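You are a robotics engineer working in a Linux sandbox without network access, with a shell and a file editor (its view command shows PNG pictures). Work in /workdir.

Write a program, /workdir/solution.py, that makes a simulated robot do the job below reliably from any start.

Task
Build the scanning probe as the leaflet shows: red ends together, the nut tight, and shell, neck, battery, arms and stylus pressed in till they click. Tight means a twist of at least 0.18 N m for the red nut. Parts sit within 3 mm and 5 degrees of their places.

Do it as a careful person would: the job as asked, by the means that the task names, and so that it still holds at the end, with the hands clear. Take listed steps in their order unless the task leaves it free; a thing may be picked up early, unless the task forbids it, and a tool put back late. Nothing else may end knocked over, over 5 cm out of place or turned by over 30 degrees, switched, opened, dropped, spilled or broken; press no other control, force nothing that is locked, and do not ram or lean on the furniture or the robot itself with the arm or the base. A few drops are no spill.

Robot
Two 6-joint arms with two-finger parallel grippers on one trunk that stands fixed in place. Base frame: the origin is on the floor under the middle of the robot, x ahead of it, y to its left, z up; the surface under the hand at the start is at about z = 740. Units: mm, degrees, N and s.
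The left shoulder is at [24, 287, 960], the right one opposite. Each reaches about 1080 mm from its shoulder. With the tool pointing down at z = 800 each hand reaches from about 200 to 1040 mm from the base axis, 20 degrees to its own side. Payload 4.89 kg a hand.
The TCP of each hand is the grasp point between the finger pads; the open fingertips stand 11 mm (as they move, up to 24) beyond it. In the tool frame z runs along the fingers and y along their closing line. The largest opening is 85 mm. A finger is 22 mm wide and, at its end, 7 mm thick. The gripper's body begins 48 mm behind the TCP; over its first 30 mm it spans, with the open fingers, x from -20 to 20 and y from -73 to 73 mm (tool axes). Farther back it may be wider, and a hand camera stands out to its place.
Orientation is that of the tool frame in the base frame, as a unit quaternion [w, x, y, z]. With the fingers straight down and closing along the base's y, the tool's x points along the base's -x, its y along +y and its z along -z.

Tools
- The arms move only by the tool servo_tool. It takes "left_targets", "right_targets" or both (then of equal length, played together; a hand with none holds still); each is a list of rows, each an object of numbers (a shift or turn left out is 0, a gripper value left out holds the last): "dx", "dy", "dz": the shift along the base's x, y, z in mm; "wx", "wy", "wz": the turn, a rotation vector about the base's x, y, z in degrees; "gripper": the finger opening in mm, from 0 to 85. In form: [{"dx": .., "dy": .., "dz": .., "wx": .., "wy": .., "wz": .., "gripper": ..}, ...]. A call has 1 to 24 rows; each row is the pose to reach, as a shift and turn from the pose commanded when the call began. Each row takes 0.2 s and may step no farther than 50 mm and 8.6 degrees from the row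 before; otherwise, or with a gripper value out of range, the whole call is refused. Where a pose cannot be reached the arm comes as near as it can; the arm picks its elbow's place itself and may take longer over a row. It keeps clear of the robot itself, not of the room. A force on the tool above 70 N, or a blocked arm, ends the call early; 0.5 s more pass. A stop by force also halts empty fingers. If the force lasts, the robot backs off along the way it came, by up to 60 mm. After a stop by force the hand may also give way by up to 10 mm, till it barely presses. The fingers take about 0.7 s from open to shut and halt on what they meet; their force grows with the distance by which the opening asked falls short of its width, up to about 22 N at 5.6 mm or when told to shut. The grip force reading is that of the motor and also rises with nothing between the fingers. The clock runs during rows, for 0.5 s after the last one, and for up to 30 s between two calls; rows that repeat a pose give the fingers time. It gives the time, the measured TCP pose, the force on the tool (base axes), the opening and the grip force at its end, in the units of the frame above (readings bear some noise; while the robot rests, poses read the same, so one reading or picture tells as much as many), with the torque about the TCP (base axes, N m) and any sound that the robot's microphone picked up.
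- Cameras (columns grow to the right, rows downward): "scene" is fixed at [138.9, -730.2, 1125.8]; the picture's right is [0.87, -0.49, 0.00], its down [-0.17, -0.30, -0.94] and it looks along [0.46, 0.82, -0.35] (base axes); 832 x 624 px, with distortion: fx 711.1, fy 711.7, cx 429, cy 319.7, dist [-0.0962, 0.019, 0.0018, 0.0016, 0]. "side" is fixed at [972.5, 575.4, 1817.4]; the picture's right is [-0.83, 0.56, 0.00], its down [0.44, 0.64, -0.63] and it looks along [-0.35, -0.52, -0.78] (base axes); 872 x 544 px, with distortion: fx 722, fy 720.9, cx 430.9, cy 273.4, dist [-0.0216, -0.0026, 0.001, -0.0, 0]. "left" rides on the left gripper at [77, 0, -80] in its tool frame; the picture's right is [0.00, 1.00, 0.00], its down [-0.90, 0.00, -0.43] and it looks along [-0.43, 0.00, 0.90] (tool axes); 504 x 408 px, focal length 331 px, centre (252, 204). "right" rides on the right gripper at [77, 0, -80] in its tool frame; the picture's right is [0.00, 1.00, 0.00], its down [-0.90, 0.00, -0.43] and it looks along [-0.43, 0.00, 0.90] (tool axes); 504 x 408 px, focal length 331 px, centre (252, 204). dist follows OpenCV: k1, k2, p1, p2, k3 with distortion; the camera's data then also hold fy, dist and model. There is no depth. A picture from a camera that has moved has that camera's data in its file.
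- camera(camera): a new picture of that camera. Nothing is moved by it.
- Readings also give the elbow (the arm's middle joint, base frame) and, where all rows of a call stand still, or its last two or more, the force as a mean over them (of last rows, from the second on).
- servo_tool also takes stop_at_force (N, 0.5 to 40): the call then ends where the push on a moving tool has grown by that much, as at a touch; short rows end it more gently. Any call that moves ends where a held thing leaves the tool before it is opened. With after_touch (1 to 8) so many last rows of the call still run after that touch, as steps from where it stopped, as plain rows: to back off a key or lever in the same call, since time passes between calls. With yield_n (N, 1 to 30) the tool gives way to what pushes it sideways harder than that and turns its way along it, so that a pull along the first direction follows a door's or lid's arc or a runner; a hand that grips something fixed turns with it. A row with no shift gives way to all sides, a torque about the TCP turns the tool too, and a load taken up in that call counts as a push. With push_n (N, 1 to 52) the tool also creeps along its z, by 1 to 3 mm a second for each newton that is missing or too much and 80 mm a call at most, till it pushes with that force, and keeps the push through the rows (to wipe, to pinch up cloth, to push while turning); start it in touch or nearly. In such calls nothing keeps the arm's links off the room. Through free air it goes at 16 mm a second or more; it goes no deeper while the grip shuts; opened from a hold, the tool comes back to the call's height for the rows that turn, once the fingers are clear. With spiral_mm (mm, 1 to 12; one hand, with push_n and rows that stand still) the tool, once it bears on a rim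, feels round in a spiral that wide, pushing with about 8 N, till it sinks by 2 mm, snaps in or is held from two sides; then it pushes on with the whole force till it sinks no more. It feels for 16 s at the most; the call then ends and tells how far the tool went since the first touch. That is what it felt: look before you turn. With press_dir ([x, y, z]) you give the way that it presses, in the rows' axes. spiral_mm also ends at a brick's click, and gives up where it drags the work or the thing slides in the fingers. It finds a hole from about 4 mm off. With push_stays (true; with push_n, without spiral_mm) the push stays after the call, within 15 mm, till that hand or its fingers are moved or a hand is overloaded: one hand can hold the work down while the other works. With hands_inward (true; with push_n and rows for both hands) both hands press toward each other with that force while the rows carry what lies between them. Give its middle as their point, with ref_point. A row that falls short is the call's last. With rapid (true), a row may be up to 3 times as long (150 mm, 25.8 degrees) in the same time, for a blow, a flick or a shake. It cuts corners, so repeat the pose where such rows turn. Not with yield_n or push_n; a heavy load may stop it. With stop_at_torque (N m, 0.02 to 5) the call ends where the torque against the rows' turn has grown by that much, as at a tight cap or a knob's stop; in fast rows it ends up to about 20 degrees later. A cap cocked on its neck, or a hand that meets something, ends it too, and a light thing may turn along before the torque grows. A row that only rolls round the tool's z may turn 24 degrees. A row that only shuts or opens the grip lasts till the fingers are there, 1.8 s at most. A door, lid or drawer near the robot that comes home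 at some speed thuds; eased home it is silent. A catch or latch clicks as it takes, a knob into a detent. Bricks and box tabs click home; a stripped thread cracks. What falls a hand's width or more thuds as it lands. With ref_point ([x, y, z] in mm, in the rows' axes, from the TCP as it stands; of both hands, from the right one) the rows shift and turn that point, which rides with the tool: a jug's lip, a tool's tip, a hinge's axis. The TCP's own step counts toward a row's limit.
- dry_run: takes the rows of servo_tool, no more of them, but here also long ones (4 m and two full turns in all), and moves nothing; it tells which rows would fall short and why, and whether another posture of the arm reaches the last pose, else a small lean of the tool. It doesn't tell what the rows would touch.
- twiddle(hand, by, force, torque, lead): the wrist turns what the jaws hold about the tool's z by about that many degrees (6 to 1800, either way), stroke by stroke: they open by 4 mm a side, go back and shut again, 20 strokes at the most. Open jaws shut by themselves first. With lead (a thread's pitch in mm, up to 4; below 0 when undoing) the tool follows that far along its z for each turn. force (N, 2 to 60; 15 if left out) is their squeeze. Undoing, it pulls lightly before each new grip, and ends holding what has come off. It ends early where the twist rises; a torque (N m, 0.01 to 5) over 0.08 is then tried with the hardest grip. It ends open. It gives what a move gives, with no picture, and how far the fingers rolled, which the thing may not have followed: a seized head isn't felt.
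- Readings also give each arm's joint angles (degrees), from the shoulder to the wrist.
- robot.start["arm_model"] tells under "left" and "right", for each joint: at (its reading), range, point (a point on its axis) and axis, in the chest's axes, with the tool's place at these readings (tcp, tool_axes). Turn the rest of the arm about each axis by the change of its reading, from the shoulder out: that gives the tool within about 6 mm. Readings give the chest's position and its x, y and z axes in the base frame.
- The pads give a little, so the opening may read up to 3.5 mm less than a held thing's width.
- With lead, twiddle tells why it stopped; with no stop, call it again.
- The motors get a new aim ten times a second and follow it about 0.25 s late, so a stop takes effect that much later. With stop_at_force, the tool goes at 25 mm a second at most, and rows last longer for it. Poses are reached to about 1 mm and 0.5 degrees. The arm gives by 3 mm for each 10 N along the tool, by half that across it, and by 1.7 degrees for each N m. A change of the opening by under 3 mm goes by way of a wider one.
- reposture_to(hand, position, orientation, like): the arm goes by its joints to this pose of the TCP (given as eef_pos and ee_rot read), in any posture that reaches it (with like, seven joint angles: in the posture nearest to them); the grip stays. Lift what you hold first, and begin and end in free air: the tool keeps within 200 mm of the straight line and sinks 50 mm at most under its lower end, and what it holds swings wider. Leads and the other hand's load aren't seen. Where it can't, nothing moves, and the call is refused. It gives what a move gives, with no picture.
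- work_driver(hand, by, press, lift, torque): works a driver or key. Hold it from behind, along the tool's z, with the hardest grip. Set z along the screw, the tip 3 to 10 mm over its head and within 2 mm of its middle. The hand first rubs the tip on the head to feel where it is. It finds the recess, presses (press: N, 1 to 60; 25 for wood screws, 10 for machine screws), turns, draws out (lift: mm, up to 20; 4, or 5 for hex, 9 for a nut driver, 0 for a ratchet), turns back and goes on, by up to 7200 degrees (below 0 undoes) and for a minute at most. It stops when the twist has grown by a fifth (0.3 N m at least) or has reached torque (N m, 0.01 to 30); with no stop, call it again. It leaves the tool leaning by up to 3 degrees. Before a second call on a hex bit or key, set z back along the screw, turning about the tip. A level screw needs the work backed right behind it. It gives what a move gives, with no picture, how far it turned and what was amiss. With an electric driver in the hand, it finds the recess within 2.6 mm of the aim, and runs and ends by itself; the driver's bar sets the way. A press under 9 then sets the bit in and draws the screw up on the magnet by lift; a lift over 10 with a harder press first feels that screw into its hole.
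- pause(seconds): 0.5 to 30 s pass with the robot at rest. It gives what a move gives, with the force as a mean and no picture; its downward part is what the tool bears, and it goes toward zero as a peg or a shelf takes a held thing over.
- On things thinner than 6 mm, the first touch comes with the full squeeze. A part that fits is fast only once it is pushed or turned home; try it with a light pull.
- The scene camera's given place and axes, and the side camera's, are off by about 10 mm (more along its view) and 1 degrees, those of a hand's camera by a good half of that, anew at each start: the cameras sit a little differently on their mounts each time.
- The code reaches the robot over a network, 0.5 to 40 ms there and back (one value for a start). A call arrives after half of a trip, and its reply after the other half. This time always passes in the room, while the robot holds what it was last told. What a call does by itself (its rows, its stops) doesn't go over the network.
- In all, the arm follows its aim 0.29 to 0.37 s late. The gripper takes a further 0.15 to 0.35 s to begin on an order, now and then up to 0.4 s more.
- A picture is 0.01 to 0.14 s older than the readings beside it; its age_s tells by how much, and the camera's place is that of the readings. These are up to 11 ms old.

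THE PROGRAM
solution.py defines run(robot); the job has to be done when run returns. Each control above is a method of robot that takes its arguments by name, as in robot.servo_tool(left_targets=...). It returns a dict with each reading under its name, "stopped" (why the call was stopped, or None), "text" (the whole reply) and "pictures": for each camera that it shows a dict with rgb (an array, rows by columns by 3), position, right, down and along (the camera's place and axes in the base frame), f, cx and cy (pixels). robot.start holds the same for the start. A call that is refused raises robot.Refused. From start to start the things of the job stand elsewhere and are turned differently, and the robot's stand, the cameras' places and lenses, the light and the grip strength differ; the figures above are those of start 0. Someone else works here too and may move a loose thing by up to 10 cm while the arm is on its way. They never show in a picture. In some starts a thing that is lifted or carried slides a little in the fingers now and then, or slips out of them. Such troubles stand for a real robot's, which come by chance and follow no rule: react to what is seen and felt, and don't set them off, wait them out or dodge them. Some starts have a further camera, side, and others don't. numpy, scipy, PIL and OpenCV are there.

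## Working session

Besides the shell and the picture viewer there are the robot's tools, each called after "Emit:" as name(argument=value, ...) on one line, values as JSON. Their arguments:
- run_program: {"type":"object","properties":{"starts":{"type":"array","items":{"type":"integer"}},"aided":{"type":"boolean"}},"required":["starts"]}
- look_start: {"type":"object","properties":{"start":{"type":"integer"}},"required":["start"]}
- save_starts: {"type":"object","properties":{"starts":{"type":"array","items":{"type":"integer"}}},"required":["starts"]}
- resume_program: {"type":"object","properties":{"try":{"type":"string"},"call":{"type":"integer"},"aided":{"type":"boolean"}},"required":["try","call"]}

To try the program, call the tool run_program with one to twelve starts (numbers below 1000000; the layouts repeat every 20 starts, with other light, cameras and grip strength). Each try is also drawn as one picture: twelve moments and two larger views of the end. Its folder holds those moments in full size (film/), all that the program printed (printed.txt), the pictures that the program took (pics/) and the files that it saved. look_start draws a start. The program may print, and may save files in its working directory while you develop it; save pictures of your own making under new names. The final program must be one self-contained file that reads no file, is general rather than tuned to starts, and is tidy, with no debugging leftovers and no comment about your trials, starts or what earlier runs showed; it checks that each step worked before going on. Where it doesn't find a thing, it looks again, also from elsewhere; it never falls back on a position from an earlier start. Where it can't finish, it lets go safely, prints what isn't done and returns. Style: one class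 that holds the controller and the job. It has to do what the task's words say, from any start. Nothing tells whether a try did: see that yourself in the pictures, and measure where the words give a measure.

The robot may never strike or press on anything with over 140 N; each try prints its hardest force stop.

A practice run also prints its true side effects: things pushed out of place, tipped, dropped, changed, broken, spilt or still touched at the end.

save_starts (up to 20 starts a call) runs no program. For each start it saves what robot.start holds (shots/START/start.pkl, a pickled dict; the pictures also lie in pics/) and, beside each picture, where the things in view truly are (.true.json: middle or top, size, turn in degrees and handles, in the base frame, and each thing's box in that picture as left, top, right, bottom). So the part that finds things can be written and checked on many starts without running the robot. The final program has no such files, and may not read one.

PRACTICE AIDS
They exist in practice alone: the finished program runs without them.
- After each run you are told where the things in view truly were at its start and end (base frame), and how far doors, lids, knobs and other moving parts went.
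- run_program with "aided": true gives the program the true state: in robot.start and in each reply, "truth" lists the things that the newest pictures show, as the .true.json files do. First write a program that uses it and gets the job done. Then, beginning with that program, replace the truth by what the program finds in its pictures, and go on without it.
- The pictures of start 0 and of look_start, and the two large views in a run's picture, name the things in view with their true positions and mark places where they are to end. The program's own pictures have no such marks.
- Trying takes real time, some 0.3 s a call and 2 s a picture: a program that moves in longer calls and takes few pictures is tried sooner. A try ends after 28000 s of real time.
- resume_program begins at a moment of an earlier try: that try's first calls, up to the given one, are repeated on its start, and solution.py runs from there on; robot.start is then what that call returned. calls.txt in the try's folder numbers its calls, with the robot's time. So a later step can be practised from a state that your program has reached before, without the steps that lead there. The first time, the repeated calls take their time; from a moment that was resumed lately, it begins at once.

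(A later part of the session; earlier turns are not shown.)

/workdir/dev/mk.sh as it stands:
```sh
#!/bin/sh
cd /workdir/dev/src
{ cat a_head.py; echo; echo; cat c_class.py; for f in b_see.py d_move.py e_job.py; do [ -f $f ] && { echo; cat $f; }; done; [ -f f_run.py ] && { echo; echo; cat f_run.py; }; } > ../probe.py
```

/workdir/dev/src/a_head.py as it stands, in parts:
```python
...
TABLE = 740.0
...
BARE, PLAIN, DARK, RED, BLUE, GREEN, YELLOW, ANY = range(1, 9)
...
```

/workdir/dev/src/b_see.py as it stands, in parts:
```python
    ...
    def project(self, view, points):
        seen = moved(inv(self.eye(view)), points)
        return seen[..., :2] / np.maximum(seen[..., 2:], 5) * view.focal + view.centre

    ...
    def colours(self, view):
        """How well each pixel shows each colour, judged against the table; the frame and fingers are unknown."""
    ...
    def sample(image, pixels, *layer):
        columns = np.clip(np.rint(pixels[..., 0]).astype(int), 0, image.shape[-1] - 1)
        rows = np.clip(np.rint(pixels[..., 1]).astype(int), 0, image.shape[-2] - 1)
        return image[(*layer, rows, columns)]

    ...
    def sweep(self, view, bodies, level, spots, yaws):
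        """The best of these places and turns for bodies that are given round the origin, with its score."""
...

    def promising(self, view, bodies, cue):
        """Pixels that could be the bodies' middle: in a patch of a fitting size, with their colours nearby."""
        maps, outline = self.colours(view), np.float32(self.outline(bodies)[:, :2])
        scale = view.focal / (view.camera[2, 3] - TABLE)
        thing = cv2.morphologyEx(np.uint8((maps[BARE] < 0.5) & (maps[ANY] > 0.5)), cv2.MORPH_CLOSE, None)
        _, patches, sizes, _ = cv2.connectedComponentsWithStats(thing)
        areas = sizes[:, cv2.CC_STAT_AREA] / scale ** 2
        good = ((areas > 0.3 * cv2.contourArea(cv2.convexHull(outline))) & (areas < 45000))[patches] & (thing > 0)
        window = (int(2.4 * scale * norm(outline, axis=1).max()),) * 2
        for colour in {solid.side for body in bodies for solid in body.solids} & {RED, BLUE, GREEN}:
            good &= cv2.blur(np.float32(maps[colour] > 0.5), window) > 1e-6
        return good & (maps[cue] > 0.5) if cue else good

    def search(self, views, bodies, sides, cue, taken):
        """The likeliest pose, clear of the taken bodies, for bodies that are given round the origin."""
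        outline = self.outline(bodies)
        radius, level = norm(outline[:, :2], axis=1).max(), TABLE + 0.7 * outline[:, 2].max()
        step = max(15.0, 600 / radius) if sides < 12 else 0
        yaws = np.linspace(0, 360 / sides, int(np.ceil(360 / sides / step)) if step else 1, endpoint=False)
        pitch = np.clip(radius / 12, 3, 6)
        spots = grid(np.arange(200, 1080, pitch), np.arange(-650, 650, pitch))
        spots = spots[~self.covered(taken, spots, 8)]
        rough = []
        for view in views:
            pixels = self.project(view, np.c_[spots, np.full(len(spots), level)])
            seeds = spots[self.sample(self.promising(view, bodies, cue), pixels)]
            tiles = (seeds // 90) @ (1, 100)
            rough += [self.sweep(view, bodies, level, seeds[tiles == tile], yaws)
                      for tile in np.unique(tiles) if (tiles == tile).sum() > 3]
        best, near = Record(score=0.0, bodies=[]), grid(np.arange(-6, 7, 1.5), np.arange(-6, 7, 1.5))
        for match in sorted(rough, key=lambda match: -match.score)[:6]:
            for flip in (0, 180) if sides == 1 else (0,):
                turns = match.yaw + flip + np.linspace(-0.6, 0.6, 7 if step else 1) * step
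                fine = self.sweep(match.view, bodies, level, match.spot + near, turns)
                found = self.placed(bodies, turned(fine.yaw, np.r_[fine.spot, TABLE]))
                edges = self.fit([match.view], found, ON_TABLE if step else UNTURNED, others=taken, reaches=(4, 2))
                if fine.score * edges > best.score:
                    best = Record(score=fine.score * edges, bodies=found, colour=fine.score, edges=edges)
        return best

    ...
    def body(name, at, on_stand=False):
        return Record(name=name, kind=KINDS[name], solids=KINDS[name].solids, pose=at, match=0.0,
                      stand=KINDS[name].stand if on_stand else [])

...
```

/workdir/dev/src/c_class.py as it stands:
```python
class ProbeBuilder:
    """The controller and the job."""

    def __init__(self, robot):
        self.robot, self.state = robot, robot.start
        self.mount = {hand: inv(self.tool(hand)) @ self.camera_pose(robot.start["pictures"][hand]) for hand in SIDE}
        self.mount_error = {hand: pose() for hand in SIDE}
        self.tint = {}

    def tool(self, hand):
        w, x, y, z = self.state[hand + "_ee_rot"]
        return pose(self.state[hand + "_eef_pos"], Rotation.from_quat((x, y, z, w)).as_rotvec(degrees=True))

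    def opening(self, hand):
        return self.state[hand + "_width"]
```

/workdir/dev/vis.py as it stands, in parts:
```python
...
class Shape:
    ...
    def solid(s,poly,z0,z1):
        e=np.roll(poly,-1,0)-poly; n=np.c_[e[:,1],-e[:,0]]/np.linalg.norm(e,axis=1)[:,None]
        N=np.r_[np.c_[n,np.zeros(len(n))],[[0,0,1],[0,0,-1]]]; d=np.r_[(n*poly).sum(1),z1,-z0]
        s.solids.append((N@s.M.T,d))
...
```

View /tmp/m.png

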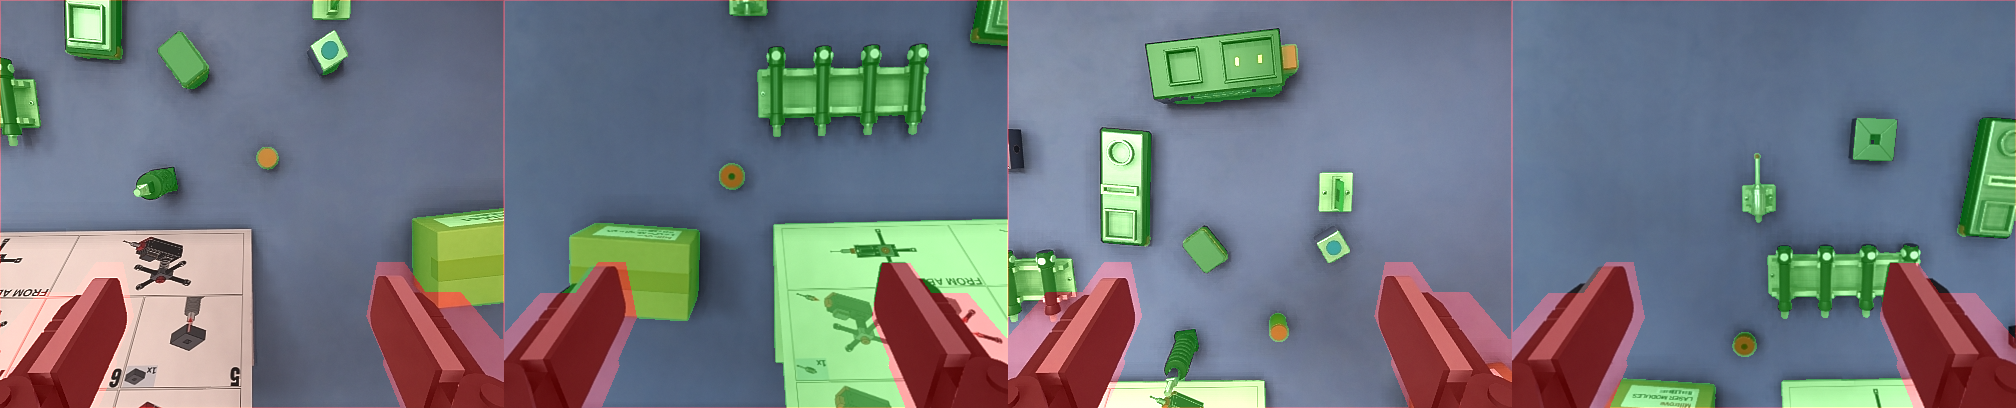

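```bash
cd /workdir/dev/src; python3 - <<'E'
s=open('b_see.py').read()
a=s.index("    def promising("); b=s.index("    def search(")
s=s[:a]+'''    def promise(self, view, bodies, cue):
        """Rates each pixel as the bodies' middle: in a patch of about their size, with their colours nearby."""
        maps, outline = self.colours(view), np.float32(self.outline(bodies)[:, :2])
        scale = view.focal / (view.camera[2, 3] - TABLE)
        thing = cv2.morphologyEx(np.float32((maps[BARE] < 0.5) & (maps[ANY] > 0.5)), cv2.MORPH_CLOSE, None)
        area = cv2.contourArea(cv2.convexHull(outline)) * scale ** 2
        inner, outer = int(0.5 * np.sqrt(area)) | 1, int(2.2 * scale * norm(outline, axis=1).max()) | 1
        fill = cv2.blur(thing, (outer, outer)) * outer ** 2 / area
        rating = thing * cv2.blur(thing, (inner, inner)) * np.minimum(fill, 1 / np.maximum(fill - 0.4, 1))
        for colour in {solid.side for body in bodies for solid in body.solids} & {RED, BLUE, GREEN}:
            rating *= cv2.blur(np.float32(maps[colour] > 0.5), (outer, outer)) > 1e-6
        return rating * (maps[cue] > 0.5) if cue else rating

'''+s[b:]
s=s.replace('''        rough = []
        for view in views:
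            pixels = self.project(view, np.c_[spots, np.full(len(spots), level)])
            seeds = spots[self.sample(self.promising(view, bodies, cue), pixels)]
            tiles = (seeds // 90) @ (1, 100)
            rough += [self.sweep(view, bodies, level, seeds[tiles == tile], yaws)
                      for tile in np.unique(tiles) if (tiles == tile).sum() > 3]
''','''        patches = []
        for view in views:
            pixels = self.project(view, np.c_[spots, np.full(len(spots), level)])
            rating = self.sample(self.promise(view, bodies, cue), pixels)
            while rating.max() > 0.1:
                near = norm(spots - spots[rating.argmax()], axis=1) < 25 + radius / 2
                patches.append((rating.max(), view, spots[near & (rating > 0.4 * rating.max())]))
                rating[near] = 0
        patches.sort(key=lambda patch: -patch[0])
        rough = [self.sweep(view, bodies, level, seeds, yaws) for _, view, seeds in patches[:14]]
''').replace("key=lambda match: -match.score)[:6]","key=lambda match: -match.score)[:4]")
open('b_see.py','w').write(s)
E
../mk.sh; cd ..; export OMP_NUM_THREADS=1 OPENBLAS_NUM_THREADS=1;  python3 t_find.py 101 102 103 104 105 106 & python3 t_find.py 107 108 109 110 111 112; wait
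```

```text
107 cam 78 82 e3 a1|boa 95 71 e15 a-1|she 24 51 e10 a-5|sty 54 23 e73 a137!!!|arm 16 19 e237 a-101!!!|nut 61 20 e126 a0!!!|las 72 64 e14 a0|bas 48 28 e404 a49!!!|hub NONE!!!|battery NONE!!!|nec 96 73 e12 a1 23.4
108 cam 76 69 e5 a-2|boa 94 60 e4 a1|she 14 51 e494 a-57!!!|sty 69 62 e9 a0|arm 46 16 e516 a-66!!!|nut 78 69 e4 a0|las 93 74 e5 a0|bas 67 31 e180 a-59!!!|hub 61 20 e477 a1!!!|bat 60 28 e342 a20!!!|nec 92 51 e5 a36!!! 18.1
109 cam 81 82 e5 a-0|boa 86 58 e6 a1|she 59 18 e480 a-126!!!|sty 71 75 e4 a1|arm 13 11 e324 a5!!!|nut 93 41 e4 a0|las 98 73 e8 a0|bas 67 32 e189 a-80!!!|hub NONE!!!|battery NONE!!!|nec 92 68 e4 a-0 20.4
110 cam 90 69 e9 a-1|boa 96 60 e6 a0|she 93 55 e4 a0|sty 36 19 e459 a-5!!!|arm 19 17 e208 a-157!!!|nut 92 75 e8 a0|las 100 69 e5 a0|bas 100 78 e5 a1|hub 42 34 e255 a41!!!|bat 61 45 e362 a-27!!!|nec 46 25 e245 a12!!! 16.7
111 cam 82 79 e5 a0|boa 90 59 e3 a-0|she 92 66 e5 a0|sty 75 26 e379 a-169!!!|arm 26 19 e287 a-7!!!|nut 100 76 e5 a0|las 83 80 e11 a0|bas 62 38 e301 a40!!!|hub 42 18 e323 a-6!!!|bat 80 39 e18 a-1!!!|nec 54 35 e304 a-30!!! 18.0
112 cam 72 79 e6 a2|boa 92 67 e9 a-0|she 86 62 e7 a1|sty 56 43 e6 a4|arm 31 17 e496 a0!!!|nut 97 66 e6 a0|las 94 82 e7 a0|bas 97 81 e5 a0|hub 10 14 e289 a8!!!|bat 77 38 e415 a-29!!!|nec 45 40 e424 a11!!! 23.2
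101 cam 81 75 e12 a1|boa 90 55 e2 a-1|she 92 27 e12 a-0|sty 69 24 e290 a102!!!|arm 41 23 e89 a-5!!!|nut 98 77 e12 a0|las 96 69 e11 a0|bas 99 61 e11 a-1|hub 24 11 e511 a-3!!!|bat 48 40 e366 a20!!!|nec 37 39 e198 a-10!!! 24.6
102 cam 80 84 e9 a1|boa 96 67 e12 a-0|she 45 17 e127 a132!!!|sty 71 72 e3 a-1|arm 22 17 e224 a57!!!|nut 95 76 e10 a0|las 76 52 e9 a0|bas 68 26 e185 a95!!!|hub 48 28 e449 a2!!!|bat 100 65 e10 a-1|nec 58 26 e203 a-4!!! 23.3
103 cam 79 74 e6 a-2|boa 93 63 e6 a-4|she 87 54 e5 a-0|sty 69 61 e11 a1|arm 29 28 e224 a60!!!|nut 96 76 e4 a0|las 98 74 e6 a0|bas 100 61 e5 a-1|hub 93 86 e5 a0|bat 95 74 e11 a0|nec 46 17 e237 a-39!!! 24.4
104 cam 88 84 e7 a1|boa 88 69 e8 a0|she 73 60 e7 a1|sty 28 46 e405 a-33!!!|arm 84 41 e3 a0|nut 94 75 e4 a0|las 100 68 e5 a0|bas 100 61 e6 a-0|hub 24 29 e472 a-45!!!|bat 64 32 e428 a-5!!!|nec 96 67 e6 a-1 16.6
105 cam 78 72 e6 a-0|boa 93 66 e8 a0|she 88 84 e7 a-0|sty 66 15 e447 a9!!!|arm 19 12 e192 a-0!!!|nut 94 76 e3 a0|las 95 66 e3 a0|bas 65 36 e333 a-27!!!|hub 53 8 e230 a-41!!!|bat 89 68 e7 a-1|nec 97 70 e2 a-7 19.9
106 cam 76 66 e5 a-1|boa 90 54 e7 a0|she 86 53 e5 a0|sty 56 62 e8 a1|arm 20 19 e311 a-108!!!|nut 96 72 e9 a0|las 95 67 e9 a0|bas 100 53 e5 a0|hub 86 74 e3 a0|bat 96 81 e3 a1|nec 95 50 e8 a15!!! 30.1
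```

```bash
cd /workdir/dev/src; python3 - <<'E'
s=open('b_see.py').read()
a=s.index("    def promise("); b=s.index("    def search(")
s=s[:a]+'''    def promise(self, view, bodies, cue):
        """Rates each pixel as the bodies' middle: in a patch of about their size, with their colours nearby."""
        maps, outline = self.colours(view), np.float32(self.outline(bodies)[:, :2])
        scale = view.focal / (view.camera[2, 3] - TABLE)
        size = scale * np.sqrt(cv2.contourArea(cv2.convexHull(outline)))
        thing = maps[cue] if cue else 1 - maps[BARE] - 0.4 * (maps[ANY] < 0.5)
        inner, outer = (cv2.stackBlur(thing, (int(span * size) | 1,) * 2) for span in (1.3, 3.5))
        rating = (inner - outer) * (maps[ANY] > 0.5)
        window = (int(2.4 * scale * norm(outline, axis=1).max()),) * 2
        for colour in {solid.side for body in bodies for solid in body.solids} & {RED, BLUE, GREEN}:
            rating *= cv2.blur(np.float32(maps[colour] > 0.5), window) > 1e-6
        return rating

'''+s[b:]
s=s.replace('''            while rating.max() > 0.1:
                near = norm(spots - spots[rating.argmax()], axis=1) < 25 + radius / 2
                patches.append((rating.max(), view, spots[near & (rating > 0.4 * rating.max())]))
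                rating[near] = 0
''','''            while rating.max() > 0.03:
                distance = norm(spots - spots[rating.argmax()], axis=1)
                patches.append((rating.max(), view, spots[distance < 12 + 0.4 * radius]))
                rating[distance < 12 + 0.8 * radius] = 0
''').replace("patches[:14]","patches[:16]")
s=s.replace("cv2.stackBlur(thing, (int(span * size) | 1,) * 2) for span in (1.3, 3.5))","cv2.blur(cv2.blur(thing, span), span)\n                        for span in ((int(0.7 * size) | 1,) * 2, (int(1.8 * size) | 1,) * 2))")
open('b_see.py','w').write(s)
E
../mk.sh; cd ..; export OMP_NUM_THREADS=1 OPENBLAS_NUM_THREADS=1;  python3 t_find.py 101 102 103 104 105 106 & python3 t_find.py 107 108 109 110 111 112; wait
```

```text
107 cam 78 82 e3 a1|boa 96 71 e15 a-1|she 95 58 e4 a-0|sty 83 70 e3 a-0|arm 85 52 e7 a-0|nut 96 77 e13 a0|las 98 71 e5 a0|bas 100 65 e6 a0|hub 89 85 e7 a-1|bat 99 78 e9 a0|nec 98 75 e5 a0 18.8
108 cam 76 69 e5 a-2|boa 94 60 e4 a1|she 91 62 e4 a-0|sty 68 65 e9 a0|arm 89 59 e4 a0|nut 96 78 e5 a0|las 98 73 e7 a0|bas 100 64 e3 a1|hub 93 78 e3 a1|bat 99 71 e4 a-0|nec 87 50 e7 a-19!!! 16.8
109 cam 83 82 e5 a-0|boa 86 58 e6 a1|she 76 54 e7 a3|sty 83 75 e2 a1|arm 78 73 e5 a1|nut 99 76 e3 a0|las 98 73 e8 a0|bas 100 86 e3 a1|hub 84 83 e3 a1|bat 95 88 e6 a1|nec 90 67 e4 a3 16.2
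110 cam 82 76 e5 a1|boa 92 62 e7 a1|she 95 67 e6 a0|sty 55 64 e9 a1|arm 89 78 e5 a0|nut 92 75 e8 a0|las 100 69 e5 a0|bas 100 86 e4 a0|hub 81 85 e6 a-0|bat 98 72 e5 a1|nec 93 75 e7 a3 11.9
111 cam 85 80 e5 a-0|boa 90 59 e3 a-0|she 90 74 e3 a0|sty 73 23 e379 a-169!!!|arm 83 86 e5 a-0|nut 100 76 e5 a0|las 83 80 e11 a0|bas 100 77 e5 a0|hub 92 82 e5 a-0|bat 91 36 e351 a-25!!!|nec 96 74 e5 a-0 12.2
112 cam 72 79 e6 a2|boa 92 67 e9 a-0|she 91 69 e6 a0|sty 97 70 e3 a-0|arm 90 80 e5 a-0|nut 99 71 e5 a0|las 100 78 e6 a0|bas 97 81 e5 a0|hub 96 81 e5 a-0|bat 99 87 e5 a0|nec 90 64 e5 a1 12.5
101 cam 81 75 e12 a1|boa 90 55 e2 a-1|she 75 55 e12 a-0|sty 80 75 e10 a0|arm 86 82 e10 a-0|nut 98 77 e12 a0|las 96 69 e11 a0|bas 99 62 e11 a-1|hub 94 80 e11 a-1|bat 98 74 e9 a-0|nec 96 61 e13 a5 19.8
102 cam 80 84 e9 a1|boa 96 67 e12 a-0|she 95 62 e12 a1|sty 83 75 e1 a1|arm 29 21 e203 a168!!!|nut 95 76 e10 a0|las 98 78 e10 a0|bas 48 20 e304 a-84!!!|hub 69 34 e201 a11!!!|bat 98 83 e13 a0|nec 93 57 e10 a-30!!! 18.3
103 cam 79 74 e6 a-2|boa 93 63 e6 a-4|she 87 54 e5 a-0|sty 84 82 e5 a0|arm 36 21 e272 a-110!!!|nut 96 76 e4 a0|las 98 74 e6 a0|bas 100 78 e5 a0|hub 93 85 e6 a0|bat 97 84 e6 a0|nec 59 27 e339 a-32!!! 17.7
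104 cam 86 83 e7 a0|boa 94 71 e10 a0|she 93 68 e3 a-0|sty 72 67 e6 a0|arm 84 41 e3 a0|nut 94 75 e4 a0|las 100 68 e5 a0|bas 100 61 e6 a-0|hub 85 73 e3 a0|bat 98 81 e7 a-0|nec 95 66 e5 a-4 12.1
105 cam 73 76 e5 a-1|boa 93 66 e8 a0|she 88 84 e7 a-0|sty 80 72 e0 a1|arm 77 79 e1 a-0|nut 94 77 e3 a0|las 95 76 e10 a0|bas 100 87 e6 a-1|hub 95 84 e1 a1|bat 99 72 e3 a-1|nec 95 61 e2 a-16!!! 11.7
106 cam 76 66 e5 a-1|boa 90 54 e7 a0|she 86 53 e5 a0|sty 81 66 e3 a1|arm 59 50 e11 a-180!!!|nut 94 76 e8 a0|las 95 67 e9 a0|bas 100 54 e6 a0|hub 87 86 e7 a0|bat 96 81 e3 a1|nec 96 67 e8 a3 12.9
```

```bash
cd /workdir; ls dev dev/src; cat dev/mk.sh; wc -l dev/src/*
```

```text
dev:
__pycache__
dims.pkl
eng.py
ex2.py
exlib.py
fit2.py
fit3.py
fit4.py
fit5.py
fitdims.py
k0.pkl
mk.sh
mont.py
mont2.py
probe.py
src
t_find.py
truth.py
vis.py

dev/src:
a_head.py
b_see.py
c_class.py
#!/bin/sh
cd /workdir/dev/src
{ cat a_head.py; echo; echo; cat c_class.py; for f in b_see.py d_move.py e_job.py; do [ -f $f ] && { echo; cat $f; }; done; [ -f f_run.py ] && { echo; echo; cat f_run.py; }; } > ../probe.py
  211 dev/src/a_head.py
  291 dev/src/b_see.py
   15 dev/src/c_class.py
  517 total
```

```bash
cd /workdir/dev/src; cat a_head.py c_class.py
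```

```text
"""Builds the scanning probe of the leaflet, working from the two hand cameras and from touch.

Poses are 4 x 4 matrices in the base frame (mm, degrees). A part is modelled as a few convex
solids. It is found by matching the colours of that model and measured by matching its edges.
"""
from types import SimpleNamespace as Record

import cv2
import numpy as np
from numpy.linalg import inv, norm
from scipy.spatial import cKDTree
from scipy.spatial.transform import Rotation

TABLE = 740.0
SIDE = {"left": 1, "right": -1}
UP = np.array([0.0, 0.0, 1.0])
LYING = (0, 90, 0)
STIFFNESS = 2.5  # N for each mm that the hand is held back from its aim
BARE, PLAIN, DARK, RED, BLUE, GREEN, YELLOW, ANY = range(1, 9)

# How far a fit may shift and turn a pose, along and about x, y and z.
ON_TABLE = (5, 5, 0.05, 0.02, 0.02, 5)
UNTURNED = (5, 5, 0.05, 0.02, 0.02, 0.02)
IN_FINGERS = (1.0, 0.3, 0.5, 0.3, 1.0, 1.0)


def pose(at=(0, 0, 0), spin=(0, 0, 0)):
    matrix = np.eye(4)
    matrix[:3, :3] = Rotation.from_rotvec(np.array(spin, float), degrees=True).as_matrix()
    matrix[:3, 3] = at
    return matrix


def turned(yaw, at=(0, 0, 0)):
    return pose(at, (0, 0, yaw))


def pointing(at, yaw, lean=0):
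    """A tool pose with the fingers down; a lean below 0 tips the hand toward its camera's side."""
    return turned(yaw, at) @ pose(spin=(0, 180 + lean, 0))


def shifted(matrix, by):
    return pose(by) @ matrix


def moved(matrix, points):
    return np.asarray(points) @ matrix[:3, :3].T + matrix[:3, 3]


def spin_of(matrix):
    return Rotation.from_matrix(matrix[:3, :3]).as_rotvec(degrees=True)


def yaw_of(matrix):
    return np.degrees(np.arctan2(matrix[1, 0], matrix[0, 0]))


def apart(first, second):
    """The distance and the angle between two poses."""
    return norm(first[:3, 3] - second[:3, 3]), norm(spin_of(inv(first) @ second))


def wrapped(angle):
    return (angle + 180) % 360 - 180


def unit(vectors):
    return vectors / np.maximum(norm(vectors, axis=-1, keepdims=True), 1e-12)


def ramp(values, zero, one):
    return np.clip((values - zero) / (one - zero), 0, 1)


def grid(xs, ys):
    return np.stack(np.meshgrid(xs, ys, indexing="ij"), -1).reshape(-1, 2)


def finger_reach(width):
    """How far the fingertips stand beyond the TCP at this opening."""
    return 24 - 57 * (1 - np.sqrt(1 - (width / 114 - 0.1) ** 2))


def rectangle(length, width, corner=0.0):
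    x, y, cut = length / 2, width / 2, max(corner, 0.01)
    half = np.array([(x, y - cut), (x - cut, y), (cut - x, y), (-x, y - cut)])
    return np.r_[half, -half]


def circle(radius):
    angles = np.radians(np.arange(0, 360, 15))
    return np.c_[np.cos(angles), np.sin(angles)] * radius * 1.005


def loft(sections, at=(0, 0, 0), spin=(0, 0, 0), top=PLAIN, side=ANY, creases=()):
    """A convex solid through (outline, height) sections; the edges of crease sections always show."""
    frame = pose(at, spin)
    rings = moved(frame, [np.c_[outline, np.full(len(outline), z)] for outline, z in sections])
    following = np.roll(rings, -1, 1)
    walls = unit(np.cross(following[1:] - rings[:-1], rings[1:] - following[:-1]))
    lid = np.broadcast_to(frame[:3, 2], rings[:1].shape)
    faces = np.r_[-lid, walls, lid]
    edges = np.stack([np.r_[rings, rings[:-1]], np.r_[following, rings[1:]],
                      np.r_[faces[:-1], walls], np.r_[faces[1:], np.roll(walls, 1, 1)]], 2)
    creased = np.zeros(edges.shape[:2], bool)
    creased[list(creases)] = True
    corners = rings.reshape(-1, 3)
    normals = np.r_[walls.reshape(-1, 3), -lid[0, :1], lid[0, :1]]
    return Record(corners=corners, edges=edges.reshape(-1, 4, 3), creased=creased.ravel(), normals=normals,
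                  levels=(corners @ normals.T).max(0), top=top, side=side)


def bevelled(outline, low, high, bevel, foot, **looks):
    sections = [(outline(0), low + foot), (outline(0), high - bevel)]
    return loft([(outline(foot), low)] * (foot > 0) + sections + [(outline(bevel), high)] * (bevel > 0), **looks)


def box(length, width, low, high, bevel=0.0, foot=0.0, corner=0.0, **looks):
    return bevelled(lambda inset: rectangle(length - 2 * inset, width - 2 * inset, corner - inset),
                    low, high, bevel, foot, **looks)


def rod(radius, low, high, bevel=0.0, foot=0.0, **looks):
    return bevelled(lambda inset: circle(radius - inset), low, high, bevel, foot, **looks)


def decal(outline, height, **looks):
    return loft([(outline, height), (outline, height + 0.02)], **looks)


def from_above(tips, width, yaws=(0,)):
    """Grasps with the fingertips this high over the part's underside."""
    return [Record(pose=pointing((0, 0, tips + finger_reach(width)), yaw), width=width) for yaw in yaws]


def from_behind(x, depth, width):
    """A leaning grasp on a lying rod, with the fingers' lower corner at x and this far under the axis."""
    return [Record(pose=pointing((x, 0, -depth), 0, -30) @ pose((-11, 0, -finger_reach(width))), width=width)]


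def kind(solids, grasps, seats, depth, sides=1, clear=None, clicks=False, cue=None, rests=((0, 0, 0),),
         stand=(), way_in=-UP):
    """A kind of part: it looks alike from so many sides, meets its socket's rim depth short of its seat,
    is free of everything at clear, and its pieces wait at rests (on a stand, if any)."""
    return Record(solids=solids, grasps=grasps, seats=seats, depth=depth, sides=sides, clear=clear or depth,
                  clicks=clicks, cue=cue, rests=[pose(rest) for rest in rests], stand=list(stand), way_in=np.array(way_in, float))


NECK_X, HUB_Z = -32.3, 123.6
HALF_HUB, ARM_Z = 22.9, HUB_Z + 11
KINDS = {
    "camera": kind(
        [box(30, 30, 0, 28.8, 1.4, 1.4, 1.4), rod(9, 28.8, 30.4, top=BLUE, side=BLUE)],
        from_above(12, 30), [pose((42.1, 0, 21.2))], 7, sides=4, cue=BLUE),
    "board": kind(
        [box(4.1, 33.8, 0, 32, 0.6, 0.6, 0.6, top=GREEN, side=GREEN), box(4.5, 14, 13.8, 26, top=ANY)],
        from_above(13, 4, [90]), [pose((0, 0, 21.2))], 9, sides=2, cue=GREEN, rests=[(0, 0, 4)],
        stand=[box(39.7, 47.9, -4, 0.9), box(11.2, 41.4, 0.9, 9.7, side=PLAIN)]),
    "shell": kind(
        [box(139.6, 55.4, 0, 43.9, 2.1),
         box(34.5, 34.5, 43.9, 51.5, at=(-32.5, 0, 0), creases=[1]),
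         decal(rectangle(29.6, 29.6), 51.3, at=(-32.5, 0, 0)),
         box(55, 40.7, 43.9, 49.8, at=(35, 0, 0), top=ANY, creases=[1]),
         decal(rectangle(51, 35.7), 49.6, at=(35, 0, 0)),
         box(17.4, 24.1, 9, 33.2, 0.9, 0.9, 0.9, at=(76.5, 0, 0), top=RED, side=RED),
         decal(circle(3.6), 85.2, at=(0, 0, 21.2), spin=LYING)],
        from_above(15, 56, [0, 180]), [pose((0, 0, 16))], 5.3, clear=38, clicks=True),
    "stylus": kind(
        [rod(3, -9.6, 0, 0.8, spin=LYING),
         loft([(circle(2.8), -44), (circle(8.1), -37.6), (circle(8.1), -10.3), (circle(7.5), -9.6)], spin=LYING),
         rod(1.6, -76, -44, spin=LYING, top=ANY),
         rod(2.8, -78.7, -73.2, 1.5, 1.5, spin=LYING, top=RED, side=RED)],
        from_behind(-26.6, 4.5, 16), [turned(180, (75.6, 0, 37.2))], 9.6, clicks=True, rests=[(30, 0, 24.2)],
        stand=[box(31, 39, -24.2, -20, at=(-24, 0, 0))], way_in=(1, 0, 0)),
    "arm": kind(
        [rod(3.9, -11.4, 0, 0.6, spin=LYING),
         loft([(circle(6.7), -23.1), (circle(8.9), -13.1), (circle(8.4), -11.4)], spin=LYING, top=DARK, side=DARK),
         rod(6.7, -70.9, -23.1, spin=LYING, top=DARK, side=DARK),
         rod(8.7, -91.1, -70.9, 0.7, 0.7, spin=LYING, top=ANY)]
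        + [rod(4.6, 8, 8.9, at=(-82, 0, 0), spin=(roll, 0, 0), top=ANY) for roll in (0, 90, 180, 270)],
        from_behind(-52.7, 13, 14),
        [turned(yaw, (NECK_X, 0, ARM_Z)) @ pose((11.4 - HALF_HUB, 0, 0)) for yaw in (270, 0, 90, 180)],
        11.4, clicks=True, rests=[(46, 50.3 * place, 23.4) for place in (1.5, 0.5, -0.5, -1.5)],
        stand=[box(49, 50, -23.4, -19, at=(-46, 0, 0))], way_in=(1, 0, 0)),
    "nut": kind(
        [rod(13.5, 5.5, 16.8, 1, 1, top=RED, side=RED), decal(circle(4.2), 16.8, top=DARK),
         rod(8.4, 0, 5.5, 0, 0.9, top=ANY)],
        from_above(4, 27), [pose((NECK_X, 0, HUB_Z + 22))], 14, sides=12, cue=RED),
    "laser": kind(
        [rod(10.8, 0, 27.8, 0, 1.7, top=YELLOW, side=ANY), rod(10.7, 27.8, 30.3, top=RED, side=RED)],
        from_above(12, 22), [pose((-43, 0, 21.2))], 7, sides=12, cue=RED),
    "base": kind(
        [box(140.2, 56.2, 0, 16.4, 0.8, 4.2, 3.4, top=ANY), box(131.1, 47.1, 16.4, 21.4, 1.5),
         rod(14.6, 21.4, 28.1, 0.6, at=(-43, 0, 0)), decal(circle(11.5), 27.9, at=(-43, 0, 0)),
         box(10.8, 41, 21.4, 30.3, creases=[1]), decal(rectangle(6.6, 36.3), 30.3),
         box(37, 37, 21.4, 28, at=(42.1, 0, 0)), decal(rectangle(32.6, 32.6), 27.8, at=(42.1, 0, 0))],
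        from_above(3, 56, [0, 180]), [pose()], 0),
    "hub": kind(
        [box(45.6, 45.6, 0, 22.2, creases=[1]), decal(rectangle(11.7, 11.7), 22.2, top=DARK)]
        + [decal(circle(4.3), HALF_HUB, at=(0, 0, 10.9), spin=spin_of(turned(yaw) @ pose(spin=LYING)))
           for yaw in (0, 90, 180, 270)],
        from_above(5, 46), [pose((NECK_X, 0, HUB_Z))], 20, sides=4, clear=38),
    "battery": kind(
        [box(47.9, 34.1, 0, 26.9, 2.3, 1.8, 3.1), box(48.7, 34.9, 18.8, 21.4, corner=3.1, top=ANY)],
        from_above(10, 34), [pose((35, 0, 59.5))], 6, sides=2, clicks=True),
    "neck": kind(
        [box(28.1, 28.1, 0, 10.8, 1.9, 1.9, 1.9, top=DARK, side=DARK), rod(14.3, 10.8, 64.7, 1.6, top=ANY, side=DARK),
         box(10.9, 10.9, 64.7, 84, 1, 0, 1, top=ANY), rod(3.8, 84, 100.5, 0.7)],
        from_above(35, 28), [pose((NECK_X, 0, 59.5))], 7.5, sides=4, clicks=True, cue=DARK),
}
class ProbeBuilder:
    """The controller and the job."""

    def __init__(self, robot):
        self.robot, self.state = robot, robot.start
        self.mount = {hand: inv(self.tool(hand)) @ self.camera_pose(robot.start["pictures"][hand]) for hand in SIDE}
        self.mount_error = {hand: pose() for hand in SIDE}
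        self.tint = {}

    def tool(self, hand):
        w, x, y, z = self.state[hand + "_ee_rot"]
        return pose(self.state[hand + "_eef_pos"], Rotation.from_quat((x, y, z, w)).as_rotvec(degrees=True))

    def opening(self, hand):
        return self.state[hand + "_width"]
```

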